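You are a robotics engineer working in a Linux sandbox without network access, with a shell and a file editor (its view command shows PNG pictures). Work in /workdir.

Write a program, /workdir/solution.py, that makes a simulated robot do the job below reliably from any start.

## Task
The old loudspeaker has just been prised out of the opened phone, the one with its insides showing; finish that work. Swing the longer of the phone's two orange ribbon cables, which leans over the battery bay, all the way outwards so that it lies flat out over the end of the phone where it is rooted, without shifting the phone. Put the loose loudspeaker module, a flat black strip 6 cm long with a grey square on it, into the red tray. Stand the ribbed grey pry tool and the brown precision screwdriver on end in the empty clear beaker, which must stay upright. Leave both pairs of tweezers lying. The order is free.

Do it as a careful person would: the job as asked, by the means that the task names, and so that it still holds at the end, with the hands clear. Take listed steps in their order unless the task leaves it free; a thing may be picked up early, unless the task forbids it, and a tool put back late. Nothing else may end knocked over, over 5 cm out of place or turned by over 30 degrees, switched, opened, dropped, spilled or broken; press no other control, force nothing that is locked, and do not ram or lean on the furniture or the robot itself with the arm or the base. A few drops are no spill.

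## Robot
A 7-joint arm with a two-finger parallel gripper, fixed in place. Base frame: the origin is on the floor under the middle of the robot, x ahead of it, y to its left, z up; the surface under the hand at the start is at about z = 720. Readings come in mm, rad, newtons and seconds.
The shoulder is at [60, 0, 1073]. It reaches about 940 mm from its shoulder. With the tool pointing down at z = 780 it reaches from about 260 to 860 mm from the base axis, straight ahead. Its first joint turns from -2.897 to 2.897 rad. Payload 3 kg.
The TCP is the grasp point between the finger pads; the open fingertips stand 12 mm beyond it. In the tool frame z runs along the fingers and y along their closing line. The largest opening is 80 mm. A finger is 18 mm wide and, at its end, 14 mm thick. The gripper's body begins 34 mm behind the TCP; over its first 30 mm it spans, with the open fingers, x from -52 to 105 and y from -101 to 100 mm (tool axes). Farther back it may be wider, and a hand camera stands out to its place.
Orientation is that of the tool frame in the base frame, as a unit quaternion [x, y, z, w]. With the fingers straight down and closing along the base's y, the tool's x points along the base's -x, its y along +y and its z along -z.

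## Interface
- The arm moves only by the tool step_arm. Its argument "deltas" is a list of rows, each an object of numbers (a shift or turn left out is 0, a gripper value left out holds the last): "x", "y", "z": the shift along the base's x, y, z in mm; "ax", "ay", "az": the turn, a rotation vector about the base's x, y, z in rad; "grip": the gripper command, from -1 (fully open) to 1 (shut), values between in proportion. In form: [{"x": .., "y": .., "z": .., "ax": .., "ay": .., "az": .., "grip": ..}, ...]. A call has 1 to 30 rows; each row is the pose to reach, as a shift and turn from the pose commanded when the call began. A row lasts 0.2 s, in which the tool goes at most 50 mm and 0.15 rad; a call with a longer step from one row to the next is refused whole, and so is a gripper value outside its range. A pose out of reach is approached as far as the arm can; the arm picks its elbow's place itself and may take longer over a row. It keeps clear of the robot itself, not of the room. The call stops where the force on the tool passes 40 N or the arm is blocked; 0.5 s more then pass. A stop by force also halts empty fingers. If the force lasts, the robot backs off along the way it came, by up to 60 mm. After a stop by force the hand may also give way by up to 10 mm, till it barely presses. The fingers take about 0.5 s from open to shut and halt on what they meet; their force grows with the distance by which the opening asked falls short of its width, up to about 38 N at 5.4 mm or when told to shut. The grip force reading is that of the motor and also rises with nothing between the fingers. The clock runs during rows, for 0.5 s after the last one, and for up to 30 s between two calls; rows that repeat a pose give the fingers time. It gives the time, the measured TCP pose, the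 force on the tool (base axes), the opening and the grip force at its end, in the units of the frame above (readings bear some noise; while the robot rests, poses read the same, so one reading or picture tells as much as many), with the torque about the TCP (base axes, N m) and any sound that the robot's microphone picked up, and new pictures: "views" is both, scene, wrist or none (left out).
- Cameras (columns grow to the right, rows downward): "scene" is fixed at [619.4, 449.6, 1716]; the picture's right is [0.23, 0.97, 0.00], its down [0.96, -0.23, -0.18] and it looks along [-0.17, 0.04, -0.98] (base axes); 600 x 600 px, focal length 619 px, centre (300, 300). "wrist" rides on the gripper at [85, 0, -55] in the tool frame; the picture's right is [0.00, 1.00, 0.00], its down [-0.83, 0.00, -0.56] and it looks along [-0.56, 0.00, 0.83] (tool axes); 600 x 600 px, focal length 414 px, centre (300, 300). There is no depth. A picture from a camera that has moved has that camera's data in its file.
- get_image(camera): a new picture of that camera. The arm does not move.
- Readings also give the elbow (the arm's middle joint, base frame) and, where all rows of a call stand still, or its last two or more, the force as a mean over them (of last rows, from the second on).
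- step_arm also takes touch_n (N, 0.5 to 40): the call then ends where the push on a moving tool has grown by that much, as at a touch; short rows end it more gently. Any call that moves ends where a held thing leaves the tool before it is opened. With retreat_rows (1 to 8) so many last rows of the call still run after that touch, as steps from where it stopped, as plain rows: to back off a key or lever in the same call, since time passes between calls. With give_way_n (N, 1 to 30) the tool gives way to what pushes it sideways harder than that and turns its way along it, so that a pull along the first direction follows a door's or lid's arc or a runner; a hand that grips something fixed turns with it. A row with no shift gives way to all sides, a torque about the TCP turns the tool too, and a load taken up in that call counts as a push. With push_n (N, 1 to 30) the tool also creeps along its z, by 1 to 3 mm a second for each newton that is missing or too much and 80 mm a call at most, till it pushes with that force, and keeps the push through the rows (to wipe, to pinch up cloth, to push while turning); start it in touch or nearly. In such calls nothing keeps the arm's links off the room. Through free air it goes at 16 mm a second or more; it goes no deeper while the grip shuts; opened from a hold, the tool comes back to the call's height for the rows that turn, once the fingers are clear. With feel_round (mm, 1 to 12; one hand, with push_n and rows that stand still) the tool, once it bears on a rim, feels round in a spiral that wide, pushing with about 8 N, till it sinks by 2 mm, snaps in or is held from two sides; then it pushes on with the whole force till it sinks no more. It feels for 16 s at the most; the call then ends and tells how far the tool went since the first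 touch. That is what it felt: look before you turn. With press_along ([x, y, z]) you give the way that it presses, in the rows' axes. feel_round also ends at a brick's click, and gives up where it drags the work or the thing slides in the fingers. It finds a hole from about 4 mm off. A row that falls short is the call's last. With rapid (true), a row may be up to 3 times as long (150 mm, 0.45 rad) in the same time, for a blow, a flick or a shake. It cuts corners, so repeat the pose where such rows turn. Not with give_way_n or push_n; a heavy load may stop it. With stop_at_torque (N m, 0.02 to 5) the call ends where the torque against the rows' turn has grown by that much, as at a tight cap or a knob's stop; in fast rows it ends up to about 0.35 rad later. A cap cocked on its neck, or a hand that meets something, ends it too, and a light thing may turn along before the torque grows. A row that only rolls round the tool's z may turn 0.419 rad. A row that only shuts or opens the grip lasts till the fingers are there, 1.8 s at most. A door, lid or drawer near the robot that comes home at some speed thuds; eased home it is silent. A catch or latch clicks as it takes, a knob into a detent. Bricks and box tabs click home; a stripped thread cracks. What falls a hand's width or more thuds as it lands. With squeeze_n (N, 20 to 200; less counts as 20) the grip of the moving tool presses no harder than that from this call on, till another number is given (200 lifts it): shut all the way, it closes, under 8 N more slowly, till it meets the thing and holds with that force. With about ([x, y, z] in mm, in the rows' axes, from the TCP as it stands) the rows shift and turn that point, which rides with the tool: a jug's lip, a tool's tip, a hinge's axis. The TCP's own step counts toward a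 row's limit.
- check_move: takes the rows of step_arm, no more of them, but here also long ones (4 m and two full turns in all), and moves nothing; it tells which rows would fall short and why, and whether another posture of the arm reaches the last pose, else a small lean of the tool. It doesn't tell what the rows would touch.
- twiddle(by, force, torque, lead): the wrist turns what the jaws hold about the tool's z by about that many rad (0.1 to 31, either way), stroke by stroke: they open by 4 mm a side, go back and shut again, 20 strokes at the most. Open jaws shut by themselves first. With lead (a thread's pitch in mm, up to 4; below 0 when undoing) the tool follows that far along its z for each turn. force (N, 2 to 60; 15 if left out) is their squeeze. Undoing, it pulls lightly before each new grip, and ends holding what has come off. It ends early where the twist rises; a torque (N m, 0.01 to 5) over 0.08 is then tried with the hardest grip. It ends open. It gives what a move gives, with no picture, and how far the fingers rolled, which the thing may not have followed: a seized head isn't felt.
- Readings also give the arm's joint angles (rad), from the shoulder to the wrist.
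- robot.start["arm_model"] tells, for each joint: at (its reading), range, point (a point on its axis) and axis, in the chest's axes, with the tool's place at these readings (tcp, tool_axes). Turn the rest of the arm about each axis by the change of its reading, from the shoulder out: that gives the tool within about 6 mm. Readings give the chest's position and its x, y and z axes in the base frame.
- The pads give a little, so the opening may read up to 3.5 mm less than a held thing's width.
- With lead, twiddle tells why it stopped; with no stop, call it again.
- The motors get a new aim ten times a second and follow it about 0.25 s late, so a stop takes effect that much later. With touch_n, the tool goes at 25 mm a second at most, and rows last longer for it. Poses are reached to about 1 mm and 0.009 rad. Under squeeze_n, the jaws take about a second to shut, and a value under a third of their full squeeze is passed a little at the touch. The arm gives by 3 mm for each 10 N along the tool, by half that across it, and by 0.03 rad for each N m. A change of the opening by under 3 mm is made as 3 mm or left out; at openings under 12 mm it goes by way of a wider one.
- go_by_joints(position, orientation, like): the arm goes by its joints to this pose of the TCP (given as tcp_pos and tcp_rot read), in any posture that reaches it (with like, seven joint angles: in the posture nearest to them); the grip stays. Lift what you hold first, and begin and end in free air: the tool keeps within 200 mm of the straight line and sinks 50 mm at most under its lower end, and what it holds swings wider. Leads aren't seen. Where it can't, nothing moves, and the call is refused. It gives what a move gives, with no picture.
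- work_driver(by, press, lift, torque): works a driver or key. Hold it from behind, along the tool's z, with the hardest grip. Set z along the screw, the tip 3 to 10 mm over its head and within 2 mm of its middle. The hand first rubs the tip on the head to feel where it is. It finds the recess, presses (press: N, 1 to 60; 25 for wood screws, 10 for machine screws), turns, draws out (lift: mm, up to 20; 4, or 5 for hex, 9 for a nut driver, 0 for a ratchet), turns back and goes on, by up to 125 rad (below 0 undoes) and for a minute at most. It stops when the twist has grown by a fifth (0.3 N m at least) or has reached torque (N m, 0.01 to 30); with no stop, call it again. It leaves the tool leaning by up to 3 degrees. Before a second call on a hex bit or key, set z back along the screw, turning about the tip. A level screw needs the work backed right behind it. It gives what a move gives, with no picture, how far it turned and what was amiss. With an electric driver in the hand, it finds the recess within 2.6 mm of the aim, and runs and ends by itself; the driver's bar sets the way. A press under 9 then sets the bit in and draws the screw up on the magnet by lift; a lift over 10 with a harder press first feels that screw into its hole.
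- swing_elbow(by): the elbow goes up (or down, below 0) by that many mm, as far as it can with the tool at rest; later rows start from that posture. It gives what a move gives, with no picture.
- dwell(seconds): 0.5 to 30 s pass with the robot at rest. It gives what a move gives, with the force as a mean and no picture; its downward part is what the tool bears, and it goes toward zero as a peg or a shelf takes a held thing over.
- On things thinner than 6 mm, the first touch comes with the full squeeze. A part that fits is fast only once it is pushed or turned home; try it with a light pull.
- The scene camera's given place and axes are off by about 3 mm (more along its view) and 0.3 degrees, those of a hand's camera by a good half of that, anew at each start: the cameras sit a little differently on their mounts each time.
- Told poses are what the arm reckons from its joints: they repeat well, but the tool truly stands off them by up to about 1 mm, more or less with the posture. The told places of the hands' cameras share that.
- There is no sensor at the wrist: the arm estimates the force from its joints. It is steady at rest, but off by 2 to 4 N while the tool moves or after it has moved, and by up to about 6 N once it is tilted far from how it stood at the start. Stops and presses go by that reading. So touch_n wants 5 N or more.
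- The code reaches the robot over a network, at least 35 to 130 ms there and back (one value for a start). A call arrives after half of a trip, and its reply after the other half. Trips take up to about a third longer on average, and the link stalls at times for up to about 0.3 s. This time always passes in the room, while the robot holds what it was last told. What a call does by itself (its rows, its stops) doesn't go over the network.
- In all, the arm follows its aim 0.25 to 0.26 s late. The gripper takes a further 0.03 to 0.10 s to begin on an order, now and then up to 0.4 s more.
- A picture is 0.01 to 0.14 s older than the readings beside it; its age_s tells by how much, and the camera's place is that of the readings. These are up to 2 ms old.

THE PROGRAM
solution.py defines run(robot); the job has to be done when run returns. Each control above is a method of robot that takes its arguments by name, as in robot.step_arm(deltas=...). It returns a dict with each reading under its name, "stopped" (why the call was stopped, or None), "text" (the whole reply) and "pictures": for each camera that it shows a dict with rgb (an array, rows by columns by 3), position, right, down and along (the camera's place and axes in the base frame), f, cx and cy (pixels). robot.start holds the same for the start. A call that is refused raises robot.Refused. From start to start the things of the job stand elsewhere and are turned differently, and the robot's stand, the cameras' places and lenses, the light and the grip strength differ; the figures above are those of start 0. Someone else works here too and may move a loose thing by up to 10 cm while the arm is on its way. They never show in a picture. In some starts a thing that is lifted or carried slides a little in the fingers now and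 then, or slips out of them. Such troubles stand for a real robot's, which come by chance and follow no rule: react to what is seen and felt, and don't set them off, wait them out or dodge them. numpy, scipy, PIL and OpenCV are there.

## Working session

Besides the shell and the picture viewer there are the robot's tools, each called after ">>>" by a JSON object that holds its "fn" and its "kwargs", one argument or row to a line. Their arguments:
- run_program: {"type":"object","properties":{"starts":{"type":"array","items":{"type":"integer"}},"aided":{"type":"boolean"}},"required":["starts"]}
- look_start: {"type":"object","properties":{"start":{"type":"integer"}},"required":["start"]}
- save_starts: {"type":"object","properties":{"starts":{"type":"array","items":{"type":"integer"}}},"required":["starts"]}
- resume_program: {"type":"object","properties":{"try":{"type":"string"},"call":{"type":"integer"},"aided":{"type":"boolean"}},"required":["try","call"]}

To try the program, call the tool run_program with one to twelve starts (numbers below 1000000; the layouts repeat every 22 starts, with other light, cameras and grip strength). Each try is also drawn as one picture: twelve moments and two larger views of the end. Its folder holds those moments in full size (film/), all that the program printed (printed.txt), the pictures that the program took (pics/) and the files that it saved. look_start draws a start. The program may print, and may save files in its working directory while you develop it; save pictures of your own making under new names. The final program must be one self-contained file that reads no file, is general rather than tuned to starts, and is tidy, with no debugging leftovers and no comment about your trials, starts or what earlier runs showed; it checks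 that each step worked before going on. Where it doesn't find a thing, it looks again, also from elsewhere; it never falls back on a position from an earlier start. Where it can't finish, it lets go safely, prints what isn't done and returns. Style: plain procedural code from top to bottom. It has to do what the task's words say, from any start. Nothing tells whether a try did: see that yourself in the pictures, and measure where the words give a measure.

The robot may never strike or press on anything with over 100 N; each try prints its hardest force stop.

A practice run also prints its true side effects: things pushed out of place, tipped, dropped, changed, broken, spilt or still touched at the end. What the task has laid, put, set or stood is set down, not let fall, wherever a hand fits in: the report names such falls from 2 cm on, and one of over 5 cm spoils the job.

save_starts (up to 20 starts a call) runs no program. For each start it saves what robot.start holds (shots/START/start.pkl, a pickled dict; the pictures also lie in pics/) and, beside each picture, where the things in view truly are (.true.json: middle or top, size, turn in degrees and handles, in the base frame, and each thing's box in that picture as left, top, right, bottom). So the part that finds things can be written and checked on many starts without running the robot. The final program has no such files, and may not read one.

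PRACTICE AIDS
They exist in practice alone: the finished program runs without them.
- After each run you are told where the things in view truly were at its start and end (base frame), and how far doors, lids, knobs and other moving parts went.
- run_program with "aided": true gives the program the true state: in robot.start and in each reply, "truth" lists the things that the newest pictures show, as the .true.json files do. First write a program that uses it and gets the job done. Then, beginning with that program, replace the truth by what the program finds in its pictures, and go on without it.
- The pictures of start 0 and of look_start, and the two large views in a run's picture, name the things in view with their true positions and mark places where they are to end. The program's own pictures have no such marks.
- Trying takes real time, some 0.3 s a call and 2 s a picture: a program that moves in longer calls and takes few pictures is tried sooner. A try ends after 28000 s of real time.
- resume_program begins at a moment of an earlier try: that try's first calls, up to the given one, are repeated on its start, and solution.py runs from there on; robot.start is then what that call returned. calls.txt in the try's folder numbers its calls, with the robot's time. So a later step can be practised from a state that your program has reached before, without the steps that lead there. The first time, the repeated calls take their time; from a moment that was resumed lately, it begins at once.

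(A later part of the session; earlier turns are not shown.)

View /workdir/tmp/a.png

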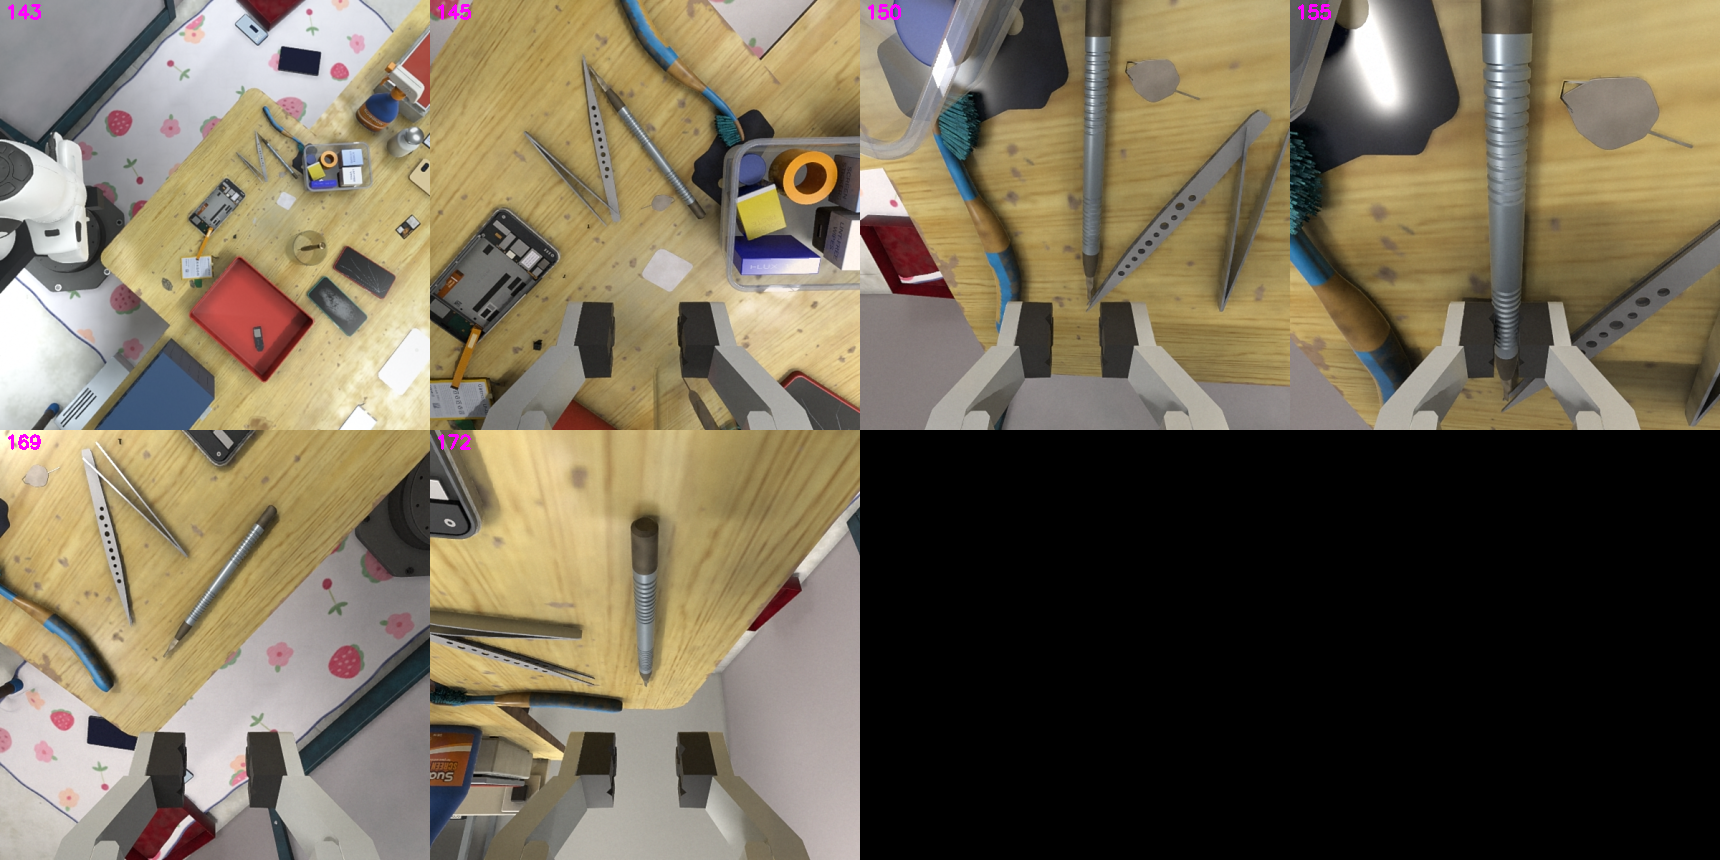

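>>> {"fn": "run_program", "kwargs": {
  "starts": [169,170,171,172,173,174,175,176,177,178,179]
}}

```text
start 169: the program ran to its end; ended at 363 s after 146 calls; force stops 0; side effects: none; picture: runs/055_start169/film.png
truly, at the start (base frame, mm): wide orange flat cable middle [545.0, 91.0, 734.0], turned to 158.0 degrees (shut 0.0, open 180.0); old loudspeaker module middle [663.0, 45.0, 722.0], turned -135.0 degrees; red job tray middle [612.0, -145.0, 745.0], turned -135.0 degrees; ribbed pry tool middle [697.0, 272.0, 724.0], turned 126.0 degrees; clear water beaker middle [925.0, 64.0, 778.0], turned 136.0 degrees; precision screwdriver middle [694.0, 216.0, 726.0], turned -82.0 degrees; ports drawer middle [436.0, -270.0, 839.0], slid to 0.0 (shut 0.0, open 105.0); cameras drawer middle [374.0, -332.0, 839.0], slid to 0.0 (shut 0.0, open 105.0); brackets drawer middle [436.0, -270.0, 788.0], slid to 0.0 (shut 0.0, open 105.0); small parts cabinet middle [371.0, -329.0, 798.0], turned 45.0 degrees; speakers drawer middle [313.0, -393.0, 839.0], slid to 0.0 (shut 0.0, open 105.0); scrap drawer middle [436.0, -270.0, 737.0], slid to 0.0 (shut 0.0, open 105.0); old phone battery pull tab middle [490.0, -57.0, 722.0], turned to -9.0 degrees (shut -9.0, open 180.0); old phone battery middle [489.0, -17.0, 722.0], turned 179.0 degrees; old phone battery lead middle [541.0, 4.0, 723.0], turned to -0.1 degrees (shut -10.0, open 170.0)
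truly, at the end (base frame, mm): old loudspeaker module middle [613.0, -145.0, 726.0], turned -135.0 degrees; red job tray middle [612.0, -145.0, 745.0], turned -135.0 degrees; ribbed pry tool middle [947.0, 60.0, 800.0], turned 133.0 degrees; clear water beaker middle [925.0, 63.0, 778.0], turned 136.0 degrees; precision screwdriver middle [932.0, 54.0, 776.0], turned -45.0 degrees; swivel cap middle [944.0, 42.0, 832.0], turned to -11.2 degrees (shut 0.0, open 360.0); wipes box middle [889.0, 179.0, 761.0], turned -92.0 degrees; blue flux box middle [817.0, 165.0, 750.0], turned -91.0 degrees; black port tester middle [889.0, 179.0, 736.0], turned -89.0 degrees; clear parts tub middle [855.0, 204.0, 750.0], turned -91.0 degrees; stickers box middle [895.0, 226.0, 754.0], turned -90.0 degrees; solder paste box middle [807.0, 202.0, 738.0], turned -160.0 degrees; red phone middle [909.0, -60.0, 724.0], turned -127.0 degrees; amber heat tape roll middle [842.0, 230.0, 740.0], turned -135.0 degrees; black circuit board middle [1036.0, 46.0, 721.0], turned -143.0 degrees; navy tin lid middle [800.0, 236.0, 736.0], turned -135.0 degrees
truly, parts that move: wide orange flat cable turns from 0 (shut) to 180 (open) degrees: 158 at the start, -0 to 158 on the way, -0 at the end; ports drawer slides from 0 (shut) to 105 (open) mm: 0 at the start, 0 to 0 on the way, 0 at the end; cameras drawer slides from 0 (shut) to 105 (open) mm: 0 at the start, 0 to 0 on the way, 0 at the end; brackets drawer slides from 0 (shut) to 105 (open) mm: 0 at the start, 0 to 0 on the way, 0 at the end; speakers drawer slides from 0 (shut) to 105 (open) mm: 0 at the start, 0 to 0 on the way, 0 at the end; scrap drawer slides from 0 (shut) to 105 (open) mm: 0 at the start, 0 to 0 on the way, 0 at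 the end; old phone battery pull tab turns from -9 (shut) to 180 (open) degrees: -9 at the start, -9 to -9 on the way, -9 at the end; old phone battery lead turns from -10 (shut) to 170 (open) degrees: -0.1 at the start, -0.1 to -0.1 on the way, -0.1 at the end
All done.

start 170: the program ran to its end; ended at 447 s after 168 calls; force stops 0; side effects: none; picture: runs/055_start170/film.png
truly, at the start (base frame, mm): wide orange flat cable middle [321.0, 500.0, 734.0], turned to 158.0 degrees (shut 0.0, open 180.0); old loudspeaker module middle [437.0, 550.0, 722.0], turned -90.0 degrees; red job tray middle [715.0, 346.0, 745.0], turned 81.0 degrees; ribbed pry tool middle [301.0, 735.0, 724.0], turned 171.0 degrees; clear water beaker middle [532.0, 593.0, 778.0], turned 154.0 degrees; precision screwdriver middle [339.0, 694.0, 726.0], turned -37.0 degrees
truly, at the end (base frame, mm): wide orange flat cable middle [326.0, 466.0, 727.0], turned to 0.7 degrees (shut 0.0, open 180.0); old loudspeaker module middle [717.0, 347.0, 726.0], turned -25.0 degrees; red job tray middle [715.0, 346.0, 745.0], turned 81.0 degrees; ribbed pry tool middle [555.0, 602.0, 802.0], turned -123.0 degrees; clear water beaker middle [532.0, 593.0, 778.0], turned 155.0 degrees; precision screwdriver middle [538.0, 602.0, 776.0], turned 50.0 degrees; swivel cap middle [549.0, 616.0, 832.0], turned to -15.5 degrees (shut 0.0, open 360.0); small steel bracket middle [392.0, 570.0, 720.0], turned -90.0 degrees; white pry card middle [419.0, 663.0, 720.0], turned -90.0 degrees; blue flux box middle [461.0, 744.0, 750.0], turned -46.0 degrees; old phone battery lead middle [380.0, 435.0, 723.0], turned to -0.1 degrees (shut -10.0, open 170.0); teal phone middle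 [685.0, 540.0, 724.0], turned -94.0 degrees; solder paste box middle [429.0, 763.0, 738.0], turned -115.0 degrees; sim eject pin middle [367.0, 706.0, 720.0], turned -90.0 degrees; red phone middle [685.0, 650.0, 724.0], turned -82.0 degrees; opened phone middle [296.0, 534.0, 724.0], turned -92.0 degrees
truly, parts that move: wide orange flat cable turns from 0 (shut) to 180 (open) degrees: 158 at the start, 0.7 to 158 on the way, 0.7 at the end; ports drawer slides from 0 (shut) to 105 (open) mm: 0 at the start, 0 to 0 on the way, 0 at the end; cameras drawer slides from 0 (shut) to 105 (open) mm: 0 at the start, 0 to 0 on the way, 0 at the end; old phone battery pull tab turns from -9 (shut) to 180 (open) degrees: -9 at the start, -9 to -9 on the way, -9 at the end; speakers drawer slides from 0 (shut) to 105 (open) mm: 0 at the start, 0 to 0 on the way, 0 at the end; short brown flat cable turns from 0 (shut) to 100 (open) degrees: -0 at the start, -0 to -0 on the way, -0 at the end; wide cable middle turns from -25 (shut) to 1 (open) degrees: -7.1 at the start, -25 to -4.8 on the way, -4.8 at the end; wide cable plug turns from -25 (shut) to 1 (open) degrees: -11 at the start, -25 to 1 on the way, 1 at the end
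stand_tool: it slipped out of the fingers
check_tool: the screwdriver does not stand in the beaker
All done.

start 171: the program ran to its end; ended at 359 s after 143 calls; force stops 0; side effects: none; picture: runs/055_start171/film.png
truly, at the start (base frame, mm): wide orange flat cable middle [421.0, 450.0, 734.0], turned to 158.0 degrees (shut 0.0, open 180.0); old loudspeaker module middle [537.0, 500.0, 722.0], turned -90.0 degrees; red job tray middle [826.0, 291.0, 745.0], turned 97.0 degrees; ribbed pry tool middle [401.0, 685.0, 724.0], turned 171.0 degrees; clear water beaker middle [650.0, 583.0, 778.0], turned -177.0 degrees; precision screwdriver middle [439.0, 644.0, 726.0], turned -37.0 degrees; ports drawer middle [599.0, 117.0, 839.0], slid to 0.0 (shut 0.0, open 105.0); old phone battery middle [458.0, 334.0, 722.0], turned -136.0 degrees; wide cable plug middle [424.0, 503.0, 764.0], turned to -11.0 degrees (shut -25.0, open 1.0); old phone battery pull tab middle [487.0, 306.0, 722.0], turned to -9.0 degrees (shut -9.0, open 180.0); wide cable middle middle [423.0, 478.0, 747.0], turned to -7.1 degrees (shut -25.0, open 1.0); old phone battery lead middle [480.0, 385.0, 723.0], turned to -0.1 degrees (shut -10.0, open 170.0); short brown flat cable middle [371.0, 456.0, 723.0], turned to -0.0 degrees (shut 0.0, open 100.0); brackets drawer middle [599.0, 117.0, 788.0], slid to 0.0 (shut 0.0, open 105.0)
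truly, at the end (base frame, mm): wide orange flat cable middle [426.0, 416.0, 727.0], turned to 0.6 degrees (shut 0.0, open 180.0); old loudspeaker module middle [800.0, 315.0, 726.0], turned -114.0 degrees; red job tray middle [826.0, 291.0, 745.0], turned 97.0 degrees; ribbed pry tool middle [643.0, 582.0, 793.0], turned 33.0 degrees; clear water beaker middle [650.0, 583.0, 778.0], turned -177.0 degrees; precision screwdriver middle [660.0, 579.0, 776.0], turned -22.0 degrees; swivel cap middle [677.0, 572.0, 831.0], turned to 12.0 degrees (shut 0.0, open 360.0); blue flux box middle [561.0, 694.0, 750.0], turned -46.0 degrees; white pry card middle [519.0, 613.0, 720.0], turned -90.0 degrees; wipes box middle [602.0, 755.0, 761.0], turned -47.0 degrees; solder paste box middle [529.0, 713.0, 738.0], turned -115.0 degrees; red phone middle [785.0, 600.0, 724.0], turned -82.0 degrees; front camera module middle [480.0, 456.0, 722.0], turned -57.0 degrees; clear parts tub middle [560.0, 748.0, 750.0], turned -46.0 degrees; teal phone middle [785.0, 490.0, 724.0], turned -94.0 degrees; sim eject pin middle [467.0, 656.0, 720.0], turned -90.0 degrees
truly, parts that move: wide orange flat cable turns from 0 (shut) to 180 (open) degrees: 158 at the start, 0.6 to 158 on the way, 0.6 at the end; ports drawer slides from 0 (shut) to 105 (open) mm: 0 at the start, 0 to 0 on the way, 0 at the end; wide cable plug turns from -25 (shut) to 1 (open) degrees: -11 at the start, -25 to -0.5 on the way, -0.5 at the end; old phone battery pull tab turns from -9 (shut) to 180 (open) degrees: -9 at the start, -9 to -9 on the way, -9 at the end; wide cable middle turns from -25 (shut) to 1 (open) degrees: -7.1 at the start, -25 to -4 on the way, -4 at the end; old phone battery lead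 turns from -10 (shut) to 170 (open) degrees: -0.1 at the start, -0.1 to -0.1 on the way, -0.1 at the end; short brown flat cable turns from 0 (shut) to 100 (open) degrees: -0 at the start, -0 to -0 on the way, -0 at the end; brackets drawer slides from 0 (shut) to 105 (open) mm: 0 at the start, 0 to 0 on the way, 0 at the end
All done.

start 172: the program ran to its end; ended at 358 s after 143 calls; force stops 0; side effects: none; picture: runs/055_start172/film.png
truly, at the start (base frame, mm): wide orange flat cable middle [521.0, 450.0, 734.0], turned to 158.0 degrees (shut 0.0, open 180.0); old loudspeaker module middle [637.0, 500.0, 722.0], turned -90.0 degrees; red job tray middle [771.0, 325.0, 745.0], turned 93.0 degrees; ribbed pry tool middle [501.0, 685.0, 724.0], turned 171.0 degrees; clear water beaker middle [695.0, 588.0, 778.0], turned -165.0 degrees; precision screwdriver middle [539.0, 644.0, 726.0], turned -37.0 degrees; cameras drawer middle [699.0, 30.0, 839.0], slid to 0.0 (shut 0.0, open 105.0); speakers drawer middle [699.0, -57.0, 839.0], slid to 0.0 (shut 0.0, open 105.0); small parts cabinet middle [695.0, 30.0, 798.0], turned 90.0 degrees; ports drawer middle [699.0, 117.0, 839.0], slid to 0.0 (shut 0.0, open 105.0); trays drawer middle [699.0, 30.0, 788.0], slid to 0.0 (shut 0.0, open 105.0); motors drawer middle [699.0, -57.0, 788.0], slid to 0.0 (shut 0.0, open 105.0); brackets drawer middle [699.0, 117.0, 788.0], slid to 0.0 (shut 0.0, open 105.0)
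truly, at the end (base frame, mm): wide orange flat cable middle [526.0, 416.0, 727.0], turned to -0.0 degrees (shut 0.0, open 180.0); old loudspeaker module middle [771.0, 325.0, 726.0], turned -176.0 degrees; red job tray middle [771.0, 325.0, 745.0], turned 93.0 degrees; ribbed pry tool middle [708.0, 603.0, 799.0], turned -163.0 degrees; clear water beaker middle [695.0, 588.0, 778.0], turned -165.0 degrees; precision screwdriver middle [706.0, 590.0, 776.0], turned 15.0 degrees; swivel cap middle [723.0, 595.0, 831.0], turned to -0.2 degrees (shut 0.0, open 360.0); white pry card middle [619.0, 613.0, 720.0], turned -90.0 degrees; blue flux box middle [661.0, 694.0, 750.0], turned -46.0 degrees; small steel bracket middle [592.0, 520.0, 720.0], turned -90.0 degrees; solder paste box middle [629.0, 713.0, 738.0], turned -115.0 degrees; sim eject pin middle [567.0, 656.0, 720.0], turned -90.0 degrees; front camera module middle [580.0, 456.0, 722.0], turned -57.0 degrees; wipes box middle [702.0, 755.0, 761.0], turned -47.0 degrees; navy tin lid middle [599.0, 733.0, 736.0], turned -90.0 degrees; clear parts tub middle [660.0, 748.0, 750.0], turned -46.0 degrees
truly, parts that move: wide orange flat cable turns from 0 (shut) to 180 (open) degrees: 158 at the start, -0 to 158 on the way, -0 at the end; cameras drawer slides from 0 (shut) to 105 (open) mm: 0 at the start, 0 to 0 on the way, 0 at the end; speakers drawer slides from 0 (shut) to 105 (open) mm: 0 at the start, 0 to 0 on the way, 0 at the end; ports drawer slides from 0 (shut) to 105 (open) mm: 0 at the start, 0 to 0 on the way, 0 at the end; trays drawer slides from 0 (shut) to 105 (open) mm: 0 at the start, 0 to 0 on the way, 0 at the end; motors drawer slides from 0 (shut) to 105 (open) mm: 0 at the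 start, 0 to 0 on the way, 0 at the end; brackets drawer slides from 0 (shut) to 105 (open) mm: 0 at the start, 0 to 0 on the way, 0 at the end; old phone battery pull tab turns from -9 (shut) to 180 (open) degrees: -9 at the start, -9 to -9 on the way, -9 at the end
All done.

start 173: the program ran to its end; ended at 370 s after 145 calls; force stops 0; side effects: none; picture: runs/055_start173/film.png
truly, at the start (base frame, mm): wide orange flat cable middle [471.0, 350.0, 734.0], turned to 158.0 degrees (shut 0.0, open 180.0); old loudspeaker module middle [587.0, 400.0, 722.0], turned -90.0 degrees; red job tray middle [810.0, 219.0, 745.0], turned -101.0 degrees; ribbed pry tool middle [451.0, 585.0, 724.0], turned 171.0 degrees; clear water beaker middle [676.0, 446.0, 778.0], turned 156.0 degrees; precision screwdriver middle [489.0, 544.0, 726.0], turned -37.0 degrees; wide cable plug middle [474.0, 403.0, 764.0], turned to -11.0 degrees (shut -25.0, open 1.0); wide cable middle middle [473.0, 378.0, 747.0], turned to -7.1 degrees (shut -25.0, open 1.0); short brown flat cable middle [421.0, 356.0, 723.0], turned to -0.0 degrees (shut 0.0, open 100.0); old phone battery middle [508.0, 234.0, 722.0], turned -136.0 degrees; opened phone middle [446.0, 383.0, 724.0], turned -92.0 degrees; old phone battery lead middle [530.0, 285.0, 723.0], turned to -0.1 degrees (shut -10.0, open 170.0); old phone battery pull tab middle [536.0, 206.0, 722.0], turned to -9.0 degrees (shut -9.0, open 180.0); front camera module middle [530.0, 356.0, 722.0], turned -57.0 degrees
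truly, at the end (base frame, mm): wide orange flat cable middle [476.0, 316.0, 728.0], turned to 2.0 degrees (shut 0.0, open 180.0); old loudspeaker module middle [805.0, 196.0, 726.0], turned -11.0 degrees; red job tray middle [810.0, 219.0, 745.0], turned -101.0 degrees; ribbed pry tool middle [704.0, 514.0, 800.0], turned -122.0 degrees; clear water beaker middle [684.0, 505.0, 778.0], turned 159.0 degrees; precision screwdriver middle [691.0, 516.0, 777.0], turned 60.0 degrees; swivel cap middle [699.0, 530.0, 833.0], turned to -4.6 degrees (shut 0.0, open 360.0); blue flux box middle [611.0, 594.0, 750.0], turned -46.0 degrees; white pry card middle [569.0, 513.0, 720.0], turned -90.0 degrees; wipes box middle [652.0, 655.0, 761.0], turned -47.0 degrees; solder paste box middle [579.0, 613.0, 738.0], turned -115.0 degrees; clear parts tub middle [610.0, 648.0, 750.0], turned -46.0 degrees; black port tester middle [652.0, 655.0, 736.0], turned -44.0 degrees; sim eject pin middle [517.0, 556.0, 720.0], turned -90.0 degrees; navy tin lid middle [549.0, 633.0, 736.0], turned -90.0 degrees; amber heat tape roll middle [583.0, 658.0, 740.0], turned -90.0 degrees
truly, parts that move: wide orange flat cable turns from 0 (shut) to 180 (open) degrees: 158 at the start, 2 to 158 on the way, 2 at the end; wide cable plug turns from -25 (shut) to 1 (open) degrees: -11 at the start, -25 to 1 on the way, 1 at the end; wide cable middle turns from -25 (shut) to 1 (open) degrees: -7.1 at the start, -25 to -7 on the way, -7 at the end; short brown flat cable turns from 0 (shut) to 100 (open) degrees: -0 at the start, -0 to -0 on the way, -0 at the end; old phone battery lead turns from -10 (shut) to 170 (open) degrees: -0.1 at the start, -0.1 to -0.1 on the way, -0.1 at the end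; old phone battery pull tab turns from -9 (shut) to 180 (open) degrees: -9 at the start, -9 to -9 on the way, -9 at the end; ports drawer slides from 0 (shut) to 105 (open) mm: 0 at the start, 0 to 0 on the way, 0 at the end; cameras drawer slides from 0 (shut) to 105 (open) mm: 0 at the start, 0 to 0 on the way, 0 at the end
All done.

start 174: the program ran to its end; ended at 377 s after 146 calls; force stops 0; side effects: none; picture: runs/055_start174/film.png
truly, at the start (base frame, mm): wide orange flat cable middle [298.0, 368.0, 734.0], turned to 158.0 degrees (shut 0.0, open 180.0); old loudspeaker module middle [344.0, 486.0, 722.0], turned -45.0 degrees; red job tray middle [701.0, 542.0, 745.0], turned -141.0 degrees; ribbed pry tool middle [117.0, 520.0, 724.0], turned -144.0 degrees; clear water beaker middle [287.0, 806.0, 778.0], turned 28.0 degrees; precision screwdriver middle [173.0, 518.0, 726.0], turned 8.0 degrees; screen cleaner spray trigger middle [24.0, 767.0, 900.0], turned to -0.0 degrees (shut 0.0, open 20.0); perforated tweezer leaf middle [130.0, 494.0, 726.0], turned to 1.7 degrees (shut 0.0, open 2.0); fine tweezers middle [154.0, 472.0, 724.0], turned 46.0 degrees; fine tweezer leaf middle [154.0, 462.0, 724.0], turned to 8.2 degrees (shut 0.0, open 8.0); perforated tweezers middle [121.0, 492.0, 723.0], turned -168.0 degrees; wide cable plug middle [262.0, 408.0, 764.0], turned to -11.0 degrees (shut -25.0, open 1.0); old blue toothbrush middle [66.0, 566.0, 727.0], turned -45.0 degrees
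truly, at the end (base frame, mm): wide orange flat cable middle [324.0, 348.0, 727.0], turned to -0.0 degrees (shut 0.0, open 180.0); old loudspeaker module middle [680.0, 529.0, 726.0], turned -51.0 degrees; red job tray middle [702.0, 542.0, 745.0], turned -141.0 degrees; ribbed pry tool middle [303.0, 817.0, 799.0], turned -178.0 degrees; clear water beaker middle [287.0, 806.0, 778.0], turned 28.0 degrees; precision screwdriver middle [300.0, 806.0, 777.0], turned -2.0 degrees; swivel cap middle [316.0, 805.0, 833.0], turned to 3.1 degrees (shut 0.0, open 360.0); wipes box middle [210.0, 712.0, 761.0], turned -2.0 degrees; black port tester middle [210.0, 712.0, 736.0], turned 1.0 degrees; stickers box middle [163.0, 718.0, 754.0], turned 0.0 degrees; clear parts tub middle [185.0, 678.0, 750.0], turned -1.0 degrees; blue flux box middle [224.0, 640.0, 750.0], turned -1.0 degrees; blue solder wick spool middle [164.0, 718.0, 730.0], turned -45.0 degrees; black circuit board middle [343.0, 859.0, 721.0], turned -53.0 degrees; alcohol dispenser middle [131.0, 859.0, 759.0], turned 135.0 degrees; amber heat tape roll middle [159.0, 666.0, 740.0], turned -45.0 degrees
truly, parts that move: wide orange flat cable turns from 0 (shut) to 180 (open) degrees: 158 at the start, -0 to 158 on the way, -0 at the end; screen cleaner spray trigger turns from 0 (shut) to 20 (open) degrees: -0 at the start, -0 to -0 on the way, -0 at the end; perforated tweezer leaf turns from 0 (shut) to 2 (open) degrees: 1.7 at the start, 1.7 to 1.7 on the way, 1.7 at the end; fine tweezer leaf turns from 0 (shut) to 8 (open) degrees: 8.2 at the start, 8.2 to 8.2 on the way, 8.2 at the end; wide cable plug turns from -25 (shut) to 1 (open) degrees: -11 at the start, -25 to 1 on the way, 1 at the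 end; wide cable middle turns from -25 (shut) to 1 (open) degrees: -7.1 at the start, -25 to -3.7 on the way, -3.7 at the end; short brown flat cable turns from 0 (shut) to 100 (open) degrees: -0 at the start, -0 to -0 on the way, -0 at the end; alcohol pump dish slides from 0 (shut) to 4 (open) mm: -0 at the start, -0 to -0 on the way, -0 at the end
All done.

start 175: the program ran to its end; ended at 379 s after 151 calls; force stops 0; side effects: none; picture: runs/055_start175/film.png
truly, at the start (base frame, mm): wide orange flat cable middle [471.0, 500.0, 734.0], turned to 158.0 degrees (shut 0.0, open 180.0); old loudspeaker module middle [587.0, 550.0, 722.0], turned -90.0 degrees; red job tray middle [758.0, 351.0, 745.0], turned 96.0 degrees; ribbed pry tool middle [451.0, 735.0, 724.0], turned 171.0 degrees; clear water beaker middle [680.0, 574.0, 778.0], turned -17.0 degrees; precision screwdriver middle [489.0, 694.0, 726.0], turned -37.0 degrees; ports drawer middle [649.0, 167.0, 839.0], slid to 0.0 (shut 0.0, open 105.0); cameras drawer middle [649.0, 80.0, 839.0], slid to 0.0 (shut 0.0, open 105.0); small parts cabinet middle [645.0, 80.0, 798.0], turned 90.0 degrees; speakers drawer middle [649.0, -7.0, 839.0], slid to 0.0 (shut 0.0, open 105.0); brackets drawer middle [649.0, 167.0, 788.0], slid to 0.0 (shut 0.0, open 105.0); trays drawer middle [649.0, 80.0, 788.0], slid to 0.0 (shut 0.0, open 105.0); motors drawer middle [649.0, -7.0, 788.0], slid to 0.0 (shut 0.0, open 105.0); scrap drawer middle [649.0, 167.0, 737.0], slid to 0.0 (shut 0.0, open 105.0); screws drawer middle [649.0, 80.0, 737.0], slid to 0.0 (shut 0.0, open 105.0); old phone battery pull tab middle [537.0, 356.0, 722.0], turned to -9.0 degrees (shut -9.0, open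 180.0)
truly, at the end (base frame, mm): old loudspeaker module middle [753.0, 376.0, 726.0], turned 51.0 degrees; red job tray middle [758.0, 351.0, 745.0], turned 96.0 degrees; ribbed pry tool middle [724.0, 660.0, 794.0], turned -116.0 degrees; clear water beaker middle [711.0, 659.0, 778.0], turned -18.0 degrees; precision screwdriver middle [707.0, 658.0, 770.0], turned 54.0 degrees; swivel cap middle [725.0, 684.0, 818.0], turned to 1.9 degrees (shut 0.0, open 360.0); teal phone middle [835.0, 540.0, 724.0], turned -94.0 degrees; small steel bracket middle [542.0, 570.0, 720.0], turned -90.0 degrees; white pry card middle [569.0, 663.0, 720.0], turned -90.0 degrees; red phone middle [835.0, 650.0, 724.0], turned -82.0 degrees; blue flux box middle [611.0, 744.0, 750.0], turned -46.0 degrees; wipes box middle [652.0, 805.0, 761.0], turned -47.0 degrees; solder paste box middle [579.0, 763.0, 738.0], turned -115.0 degrees; sim eject pin middle [517.0, 706.0, 720.0], turned -90.0 degrees; old phone battery pull tab middle [537.0, 356.0, 722.0], turned to -9.0 degrees (shut -9.0, open 180.0); old phone battery middle [508.0, 384.0, 722.0], turned -136.0 degrees
truly, parts that move: wide orange flat cable turns from 0 (shut) to 180 (open) degrees: 158 at the start, 3.2 to 158 on the way, 3.2 at the end; ports drawer slides from 0 (shut) to 105 (open) mm: 0 at the start, 0 to 0 on the way, 0 at the end; cameras drawer slides from 0 (shut) to 105 (open) mm: 0 at the start, 0 to 0 on the way, 0 at the end; speakers drawer slides from 0 (shut) to 105 (open) mm: 0 at the start, 0 to 0 on the way, 0 at the end; brackets drawer slides from 0 (shut) to 105 (open) mm: 0 at the start, 0 to 0 on the way, 0 at the end; trays drawer slides from 0 (shut) to 105 (open) mm: 0 at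 the start, 0 to 0 on the way, 0 at the end; motors drawer slides from 0 (shut) to 105 (open) mm: 0 at the start, 0 to 0 on the way, 0 at the end; scrap drawer slides from 0 (shut) to 105 (open) mm: 0 at the start, 0 to 0 on the way, 0 at the end
All done.

start 176: the program ran to its end; ended at 2456 s after 959 calls; force stops 0; side effects: none; picture: runs/055_start176/film.png
truly, at the start (base frame, mm): wide orange flat cable middle [421.0, 450.0, 734.0], turned to 158.0 degrees (shut 0.0, open 180.0); old loudspeaker module middle [537.0, 500.0, 722.0], turned -90.0 degrees; red job tray middle [635.0, 330.0, 745.0], turned -90.0 degrees; ribbed pry tool middle [401.0, 685.0, 724.0], turned 171.0 degrees; clear water beaker middle [624.0, 571.0, 778.0], turned -81.0 degrees; precision screwdriver middle [439.0, 644.0, 726.0], turned -37.0 degrees; ports drawer middle [599.0, 117.0, 839.0], slid to 0.0 (shut 0.0, open 105.0); wide cable plug middle [424.0, 503.0, 764.0], turned to -11.0 degrees (shut -25.0, open 1.0); old phone battery middle [458.0, 334.0, 722.0], turned -136.0 degrees; wide cable middle middle [423.0, 478.0, 747.0], turned to -7.1 degrees (shut -25.0, open 1.0); old phone battery pull tab middle [487.0, 306.0, 722.0], turned to -9.0 degrees (shut -9.0, open 180.0); old phone battery lead middle [480.0, 385.0, 723.0], turned to -0.1 degrees (shut -10.0, open 170.0); short brown flat cable middle [371.0, 456.0, 723.0], turned to -0.0 degrees (shut 0.0, open 100.0)
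truly, at the end (base frame, mm): wide orange flat cable middle [426.0, 416.0, 727.0], turned to 0.2 degrees (shut 0.0, open 180.0); old loudspeaker module middle [634.0, 330.0, 726.0], turned 60.0 degrees; red job tray middle [635.0, 330.0, 745.0], turned -90.0 degrees; ribbed pry tool middle [401.0, 685.0, 724.0], turned 171.0 degrees; clear water beaker middle [624.0, 571.0, 778.0], turned -81.0 degrees; blue flux box middle [561.0, 694.0, 750.0], turned -46.0 degrees; white pry card middle [519.0, 613.0, 720.0], turned -90.0 degrees; solder paste box middle [529.0, 713.0, 738.0], turned -115.0 degrees; navy tin lid middle [499.0, 733.0, 736.0], turned -90.0 degrees; wipes box middle [602.0, 755.0, 761.0], turned -47.0 degrees; front camera module middle [480.0, 456.0, 722.0], turned -57.0 degrees; clear parts tub middle [560.0, 748.0, 750.0], turned -46.0 degrees; amber heat tape roll middle [533.0, 758.0, 740.0], turned -90.0 degrees; perforated tweezer leaf middle [391.0, 657.0, 726.0], turned to 1.7 degrees (shut 0.0, open 2.0); black pry card middle [489.0, 733.0, 720.0], turned -90.0 degrees; opened phone middle [396.0, 483.0, 724.0], turned -92.0 degrees
truly, parts that move: wide orange flat cable turns from 0 (shut) to 180 (open) degrees: 158 at the start, 0.2 to 158 on the way, 0.2 at the end; ports drawer slides from 0 (shut) to 105 (open) mm: 0 at the start, 0 to 0 on the way, 0 at the end; wide cable plug turns from -25 (shut) to 1 (open) degrees: -11 at the start, -25 to -6.3 on the way, -6.3 at the end; wide cable middle turns from -25 (shut) to 1 (open) degrees: -7.1 at the start, -25 to -0.4 on the way, -0.4 at the end; old phone battery pull tab turns from -9 (shut) to 180 (open) degrees: -9 at the start, -9 to -9 on the way, -9 at the end; old phone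 battery lead turns from -10 (shut) to 170 (open) degrees: -0.1 at the start, -0.1 to -0.1 on the way, -0.1 at the end; short brown flat cable turns from 0 (shut) to 100 (open) degrees: -0 at the start, -0 to -0 on the way, -0 at the end; cameras drawer slides from 0 (shut) to 105 (open) mm: 0 at the start, 0 to 0 on the way, 0 at the end
es not stand in the beaker
stand_tool: the screwdriver is nowhere to be seen
check_tool: the screwdriver does not stand in the beaker
stand_tool: the screwdriver is nowhere to be seen
check_tool: the screwdriver does not stand in the beaker
stand_tool: the screwdriver is nowhere to be seen
check_tool: the screwdriver does not stand in the beaker
stand_tool: the screwdriver is nowhere to be seen
check_tool: the screwdriver does not stand in the beaker
stand_tool: the pry tool is nowhere to be seen
check_tool: the pry tool does not stand in the beaker
stand_tool: the pry tool is nowhere to be seen
check_tool: the pry tool does not stand in the beaker
stand_tool: the pry tool is nowhere to be seen
check_tool: the pry tool does not stand in the beaker
stand_tool: the pry tool is nowhere to be seen
check_tool: the pry tool does not stand in the beaker
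stand_tool: the pry tool is nowhere to be seen
check_tool: the pry tool does not stand in the beaker
stand_tool: the pry tool is nowhere to be seen
check_tool: the pry tool does not stand in the beaker
check_tool: the screwdriver does not stand in the beaker
stand_tool: the screwdriver is nowhere to be seen
check_tool: the screwdriver does not stand in the beaker
stand_tool: the screwdriver is nowhere to be seen
check_tool: the screwdriver does not stand in the beaker
stand_tool: the screwdriver is nowhere to be seen
check_tool: the screwdriver does not stand in the beaker
stand_tool: the screwdriver is nowhere to be seen
check_tool: the screwdriver does not stand in the beaker
stand_tool: the screwdriver is nowhere to be seen
check_tool: the screwdriver does not stand in the beaker
stand_tool: the screwdriver is nowhere to be seen
check_tool: the screwdriver does not stand in the beaker
check_tool: the pry tool does not stand in the beaker
stand_tool: the pry tool is nowhere to be seen
check_tool: the pry tool does not stand in the beaker
stand_tool: the pry tool is nowhere to be seen
check_tool: the pry tool does not stand in the beaker
stand_tool: the pry tool is nowhere to be seen
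check_tool: the pry tool does not stand in the beaker
stand_tool: the pry tool is nowhere to be seen
check_tool: the pry tool does not stand in the beaker
stand_tool: the pry tool is nowhere to be seen
check_tool: the pry tool does not stand in the beaker
stand_tool: the pry tool is nowhere to be seen
check_tool: the pry tool does not stand in the beaker
Not done: stand the screwdriver in the beaker; stand the pry tool in the beaker

start 177: the program ran to its end; ended at 354 s after 145 calls; force stops 0; side effects: none; picture: runs/055_start177/film.png
truly, at the start (base frame, mm): wide orange flat cable middle [545.0, 20.0, 734.0], turned to 158.0 degrees (shut 0.0, open 180.0); old loudspeaker module middle [663.0, -26.0, 722.0], turned -135.0 degrees; red job tray middle [590.0, -219.0, 745.0], turned -47.0 degrees; ribbed pry tool middle [697.0, 201.0, 724.0], turned 126.0 degrees; clear water beaker middle [762.0, -10.0, 778.0], turned -85.0 degrees; precision screwdriver middle [694.0, 145.0, 726.0], turned -82.0 degrees; fine tweezer leaf middle [638.0, 164.0, 724.0], turned to 8.2 degrees (shut 0.0, open 8.0); fine tweezers middle [649.0, 164.0, 724.0], turned -44.0 degrees; wide cable plug middle [585.0, 56.0, 764.0], turned to -11.0 degrees (shut -25.0, open 1.0); perforated tweezer leaf middle [670.0, 188.0, 726.0], turned to 1.7 degrees (shut 0.0, open 2.0); perforated tweezers middle [668.0, 198.0, 723.0], turned 102.0 degrees; short brown flat cable middle [514.0, 60.0, 723.0], turned to -0.0 degrees (shut 0.0, open 100.0); opened phone middle [551.0, 62.0, 724.0], turned -137.0 degrees; wide cable middle middle [566.0, 39.0, 747.0], turned to -7.1 degrees (shut -25.0, open 1.0); old blue toothbrush middle [743.0, 252.0, 727.0],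 turned -135.0 degrees
truly, at the end (base frame, mm): wide orange flat cable middle [524.0, -7.0, 727.0], turned to 0.5 degrees (shut 0.0, open 180.0); old loudspeaker module middle [589.0, -220.0, 726.0], turned -144.0 degrees; red job tray middle [590.0, -219.0, 745.0], turned -47.0 degrees; ribbed pry tool middle [780.0, -4.0, 799.0], turned -131.0 degrees; clear water beaker middle [762.0, -10.0, 778.0], turned -85.0 degrees; precision screwdriver middle [769.0, 1.0, 777.0], turned 53.0 degrees; swivel cap middle [779.0, 13.0, 833.0], turned to -0.4 degrees (shut 0.0, open 360.0); white pry card middle [730.0, 66.0, 720.0], turned -135.0 degrees; blue flux box middle [817.0, 94.0, 750.0], turned -91.0 degrees; small steel bracket middle [645.0, 20.0, 720.0], turned -135.0 degrees; solder paste box middle [807.0, 131.0, 738.0], turned -160.0 degrees; sim eject pin middle [723.0, 134.0, 720.0], turned -135.0 degrees; front camera module middle [591.0, -17.0, 722.0], turned -102.0 degrees; wipes box middle [889.0, 108.0, 761.0], turned -92.0 degrees; navy tin lid middle [800.0, 166.0, 736.0], turned -135.0 degrees; clear parts tub middle [855.0, 133.0, 750.0], turned -91.0 degrees
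truly, parts that move: wide orange flat cable turns from 0 (shut) to 180 (open) degrees: 158 at the start, 0.5 to 158 on the way, 0.5 at the end; fine tweezer leaf turns from 0 (shut) to 8 (open) degrees: 8.2 at the start, 8.2 to 8.2 on the way, 8.2 at the end; wide cable plug turns from -25 (shut) to 1 (open) degrees: -11 at the start, -25 to -7.5 on the way, -7.5 at the end; perforated tweezer leaf turns from 0 (shut) to 2 (open) degrees: 1.7 at the start, 1.7 to 1.7 on the way, 1.7 at the end; short brown flat cable turns from 0 (shut) to 100 (open) degrees: -0 at the start, -0 to -0 on the way, -0 at the end; wide cable middle turns from -25 (shut) to 1 (open) degrees: -7.1 at the start, -25 to -0.3 on the way, -0.3 at the end; ports drawer slides from 0 (shut) to 105 (open) mm: 0 at the start, 0 to 0 on the way, 0 at the end; old phone battery pull tab turns from -9 (shut) to 180 (open) degrees: -9 at the start, -9 to -9 on the way, -9 at the end
All done.

start 178: the program ran to its end; ended at 437 s after 171 calls; force stops 0; side effects: none; picture: runs/055_start178/film.png
truly, at the start (base frame, mm): wide orange flat cable middle [421.0, 350.0, 734.0], turned to 158.0 degrees (shut 0.0, open 180.0); old loudspeaker module middle [537.0, 400.0, 722.0], turned -90.0 degrees; red job tray middle [818.0, 195.0, 745.0], turned 175.0 degrees; ribbed pry tool middle [401.0, 585.0, 724.0], turned 171.0 degrees; clear water beaker middle [643.0, 481.0, 778.0], turned -167.0 degrees; precision screwdriver middle [439.0, 544.0, 726.0], turned -37.0 degrees; wide cable plug middle [424.0, 403.0, 764.0], turned to -11.0 degrees (shut -25.0, open 1.0); wide cable middle middle [423.0, 378.0, 747.0], turned to -7.1 degrees (shut -25.0, open 1.0);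 opened phone middle [396.0, 383.0, 724.0], turned -92.0 degrees; short brown flat cable middle [371.0, 356.0, 723.0], turned to -0.0 degrees (shut 0.0, open 100.0); fine tweezer leaf middle [385.0, 518.0, 724.0], turned to 8.2 degrees (shut 0.0, open 8.0); fine tweezers middle [393.0, 525.0, 724.0], turned 1.0 degrees; perforated tweezer leaf middle [391.0, 557.0, 726.0], turned to 1.7 degrees (shut 0.0, open 2.0); perforated tweezers middle [383.0, 562.0, 723.0], turned 147.0 degrees; swivel cap middle [485.0, 508.0, 728.0], turned to 0.0 degrees (shut 0.0, open 360.0); small steel bracket middle [492.0, 420.0, 720.0], turned -90.0 degrees
truly, at the end (base frame, mm): wide orange flat cable middle [426.0, 316.0, 727.0], turned to 0.7 degrees (shut 0.0, open 180.0); old loudspeaker module middle [820.0, 195.0, 726.0], turned -96.0 degrees; red job tray middle [818.0, 195.0, 745.0], turned 175.0 degrees; ribbed pry tool middle [640.0, 488.0, 793.0], turned -100.0 degrees; clear water beaker middle [643.0, 481.0, 778.0], turned -167.0 degrees; precision screwdriver middle [655.0, 491.0, 777.0], turned 26.0 degrees; swivel cap middle [667.0, 497.0, 834.0], turned to 6.2 degrees (shut 0.0, open 360.0); blue flux box middle [561.0, 594.0, 750.0], turned -46.0 degrees; white pry card middle [519.0, 513.0, 720.0], turned -90.0 degrees; small steel bracket middle [492.0, 420.0, 720.0], turned -90.0 degrees; solder paste box middle [529.0, 613.0, 738.0], turned -115.0 degrees; wipes box middle [602.0, 655.0, 761.0], turned -47.0 degrees; front camera module middle [480.0, 356.0, 722.0], turned -57.0 degrees; sim eject pin middle [467.0, 556.0, 720.0], turned -90.0 degrees; clear parts tub middle [560.0, 648.0, 750.0], turned -46.0 degrees; red phone middle [785.0, 500.0,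 724.0], turned -82.0 degrees
truly, parts that move: wide orange flat cable turns from 0 (shut) to 180 (open) degrees: 158 at the start, 0.7 to 158 on the way, 0.7 at the end; wide cable plug turns from -25 (shut) to 1 (open) degrees: -11 at the start, -25 to 1 on the way, 1 at the end; wide cable middle turns from -25 (shut) to 1 (open) degrees: -7.1 at the start, -25 to -4.8 on the way, -4.8 at the end; short brown flat cable turns from 0 (shut) to 100 (open) degrees: -0 at the start, -0 to -0 on the way, -0 at the end; fine tweezer leaf turns from 0 (shut) to 8 (open) degrees: 8.2 at the start, 8.2 to 8.2 on the way, 8.2 at the end; perforated tweezer leaf turns from 0 (shut) to 2 (open) degrees: 1.7 at the start, 1.7 to 1.7 on the way, 1.7 at the end; swivel cap turns from 0 (shut) to 360 (open) degrees: 0 at the start, -0.3 to 7.1 on the way, 6.2 at the end; old phone battery pull tab turns from -9 (shut) to 180 (open) degrees: -9 at the start, -9 to -9 on the way, -9 at the end
stand_tool: it slipped out of the fingers
check_tool: the pry tool does not stand in the beaker
All done.

start 179: the program ran to its end; ended at 372 s after 143 calls; force stops 0; side effects: none; picture: runs/055_start179/film.png
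truly, at the start (base frame, mm): wide orange flat cable middle [421.0, 500.0, 734.0], turned to 158.0 degrees (shut 0.0, open 180.0); old loudspeaker module middle [537.0, 550.0, 722.0], turned -90.0 degrees; red job tray middle [657.0, 339.0, 745.0], turned -94.0 degrees; ribbed pry tool middle [401.0, 735.0, 724.0], turned 171.0 degrees; clear water beaker middle [624.0, 589.0, 778.0], turned 18.0 degrees; precision screwdriver middle [438.0, 694.0, 726.0], turned -37.0 degrees; ports drawer middle [599.0, 167.0, 839.0], slid to 0.0 (shut 0.0, open 105.0); cameras drawer middle [599.0, 80.0, 839.0], slid to 0.0 (shut 0.0, open 105.0); speakers drawer middle [599.0, -7.0, 839.0], slid to 0.0 (shut 0.0, open 105.0); small parts cabinet middle [595.0, 80.0, 798.0], turned 90.0 degrees; brackets drawer middle [599.0, 167.0, 788.0], slid to 0.0 (shut 0.0, open 105.0); trays drawer middle [599.0, 80.0, 788.0], slid to 0.0 (shut 0.0, open 105.0); motors drawer middle [599.0, -7.0, 788.0], slid to 0.0 (shut 0.0, open 105.0); scrap drawer middle [599.0, 167.0, 737.0], slid to 0.0 (shut 0.0, open 105.0)
truly, at the end (base frame, mm): wide orange flat cable middle [426.0, 466.0, 727.0], turned to 1.5 degrees (shut 0.0, open 180.0); old loudspeaker module middle [659.0, 363.0, 726.0], turned 176.0 degrees; red job tray middle [657.0, 339.0, 745.0], turned -94.0 degrees; ribbed pry tool middle [639.0, 603.0, 799.0], turned -101.0 degrees; clear water beaker middle [624.0, 589.0, 778.0], turned 18.0 degrees; precision screwdriver middle [626.0, 599.0, 776.0], turned 78.0 degrees; swivel cap middle [629.0, 617.0, 831.0], turned to -9.7 degrees (shut 0.0, open 360.0); small steel bracket middle [492.0, 570.0, 720.0], turned -90.0 degrees; white pry card middle [519.0, 663.0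, 720.0], turned -90.0 degrees; front camera module middle [480.0, 506.0, 722.0], turned -57.0 degrees; blue flux box middle [561.0, 744.0, 750.0], turned -46.0 degrees; old phone battery lead middle [480.0, 435.0, 723.0], turned to -0.1 degrees (shut -10.0, open 170.0); teal phone middle [785.0, 540.0, 724.0], turned -94.0 degrees; sim eject pin middle [467.0, 706.0, 720.0], turned -90.0 degrees; solder paste box middle [528.0, 764.0, 738.0], turned -115.0 degrees; opened phone middle [396.0, 534.0, 724.0], turned -92.0 degrees
truly, parts that move: wide orange flat cable turns from 0 (shut) to 180 (open) degrees: 158 at the start, 1.5 to 158 on the way, 1.5 at the end; ports drawer slides from 0 (shut) to 105 (open) mm: 0 at the start, 0 to 0 on the way, 0 at the end; cameras drawer slides from 0 (shut) to 105 (open) mm: 0 at the start, 0 to 0 on the way, 0 at the end; speakers drawer slides from 0 (shut) to 105 (open) mm: 0 at the start, 0 to 0 on the way, 0 at the end; brackets drawer slides from 0 (shut) to 105 (open) mm: 0 at the start, 0 to 0 on the way, 0 at the end; trays drawer slides from 0 (shut) to 105 (open) mm: 0 at the start, 0 to 0 on the way, 0 at the end; motors drawer slides from 0 (shut) to 105 (open) mm: 0 at the start, 0 to 0 on the way, 0 at the end; scrap drawer slides from 0 (shut) to 105 (open) mm: 0 at the start, 0 to 0 on the way, 0 at the end
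All done.
```

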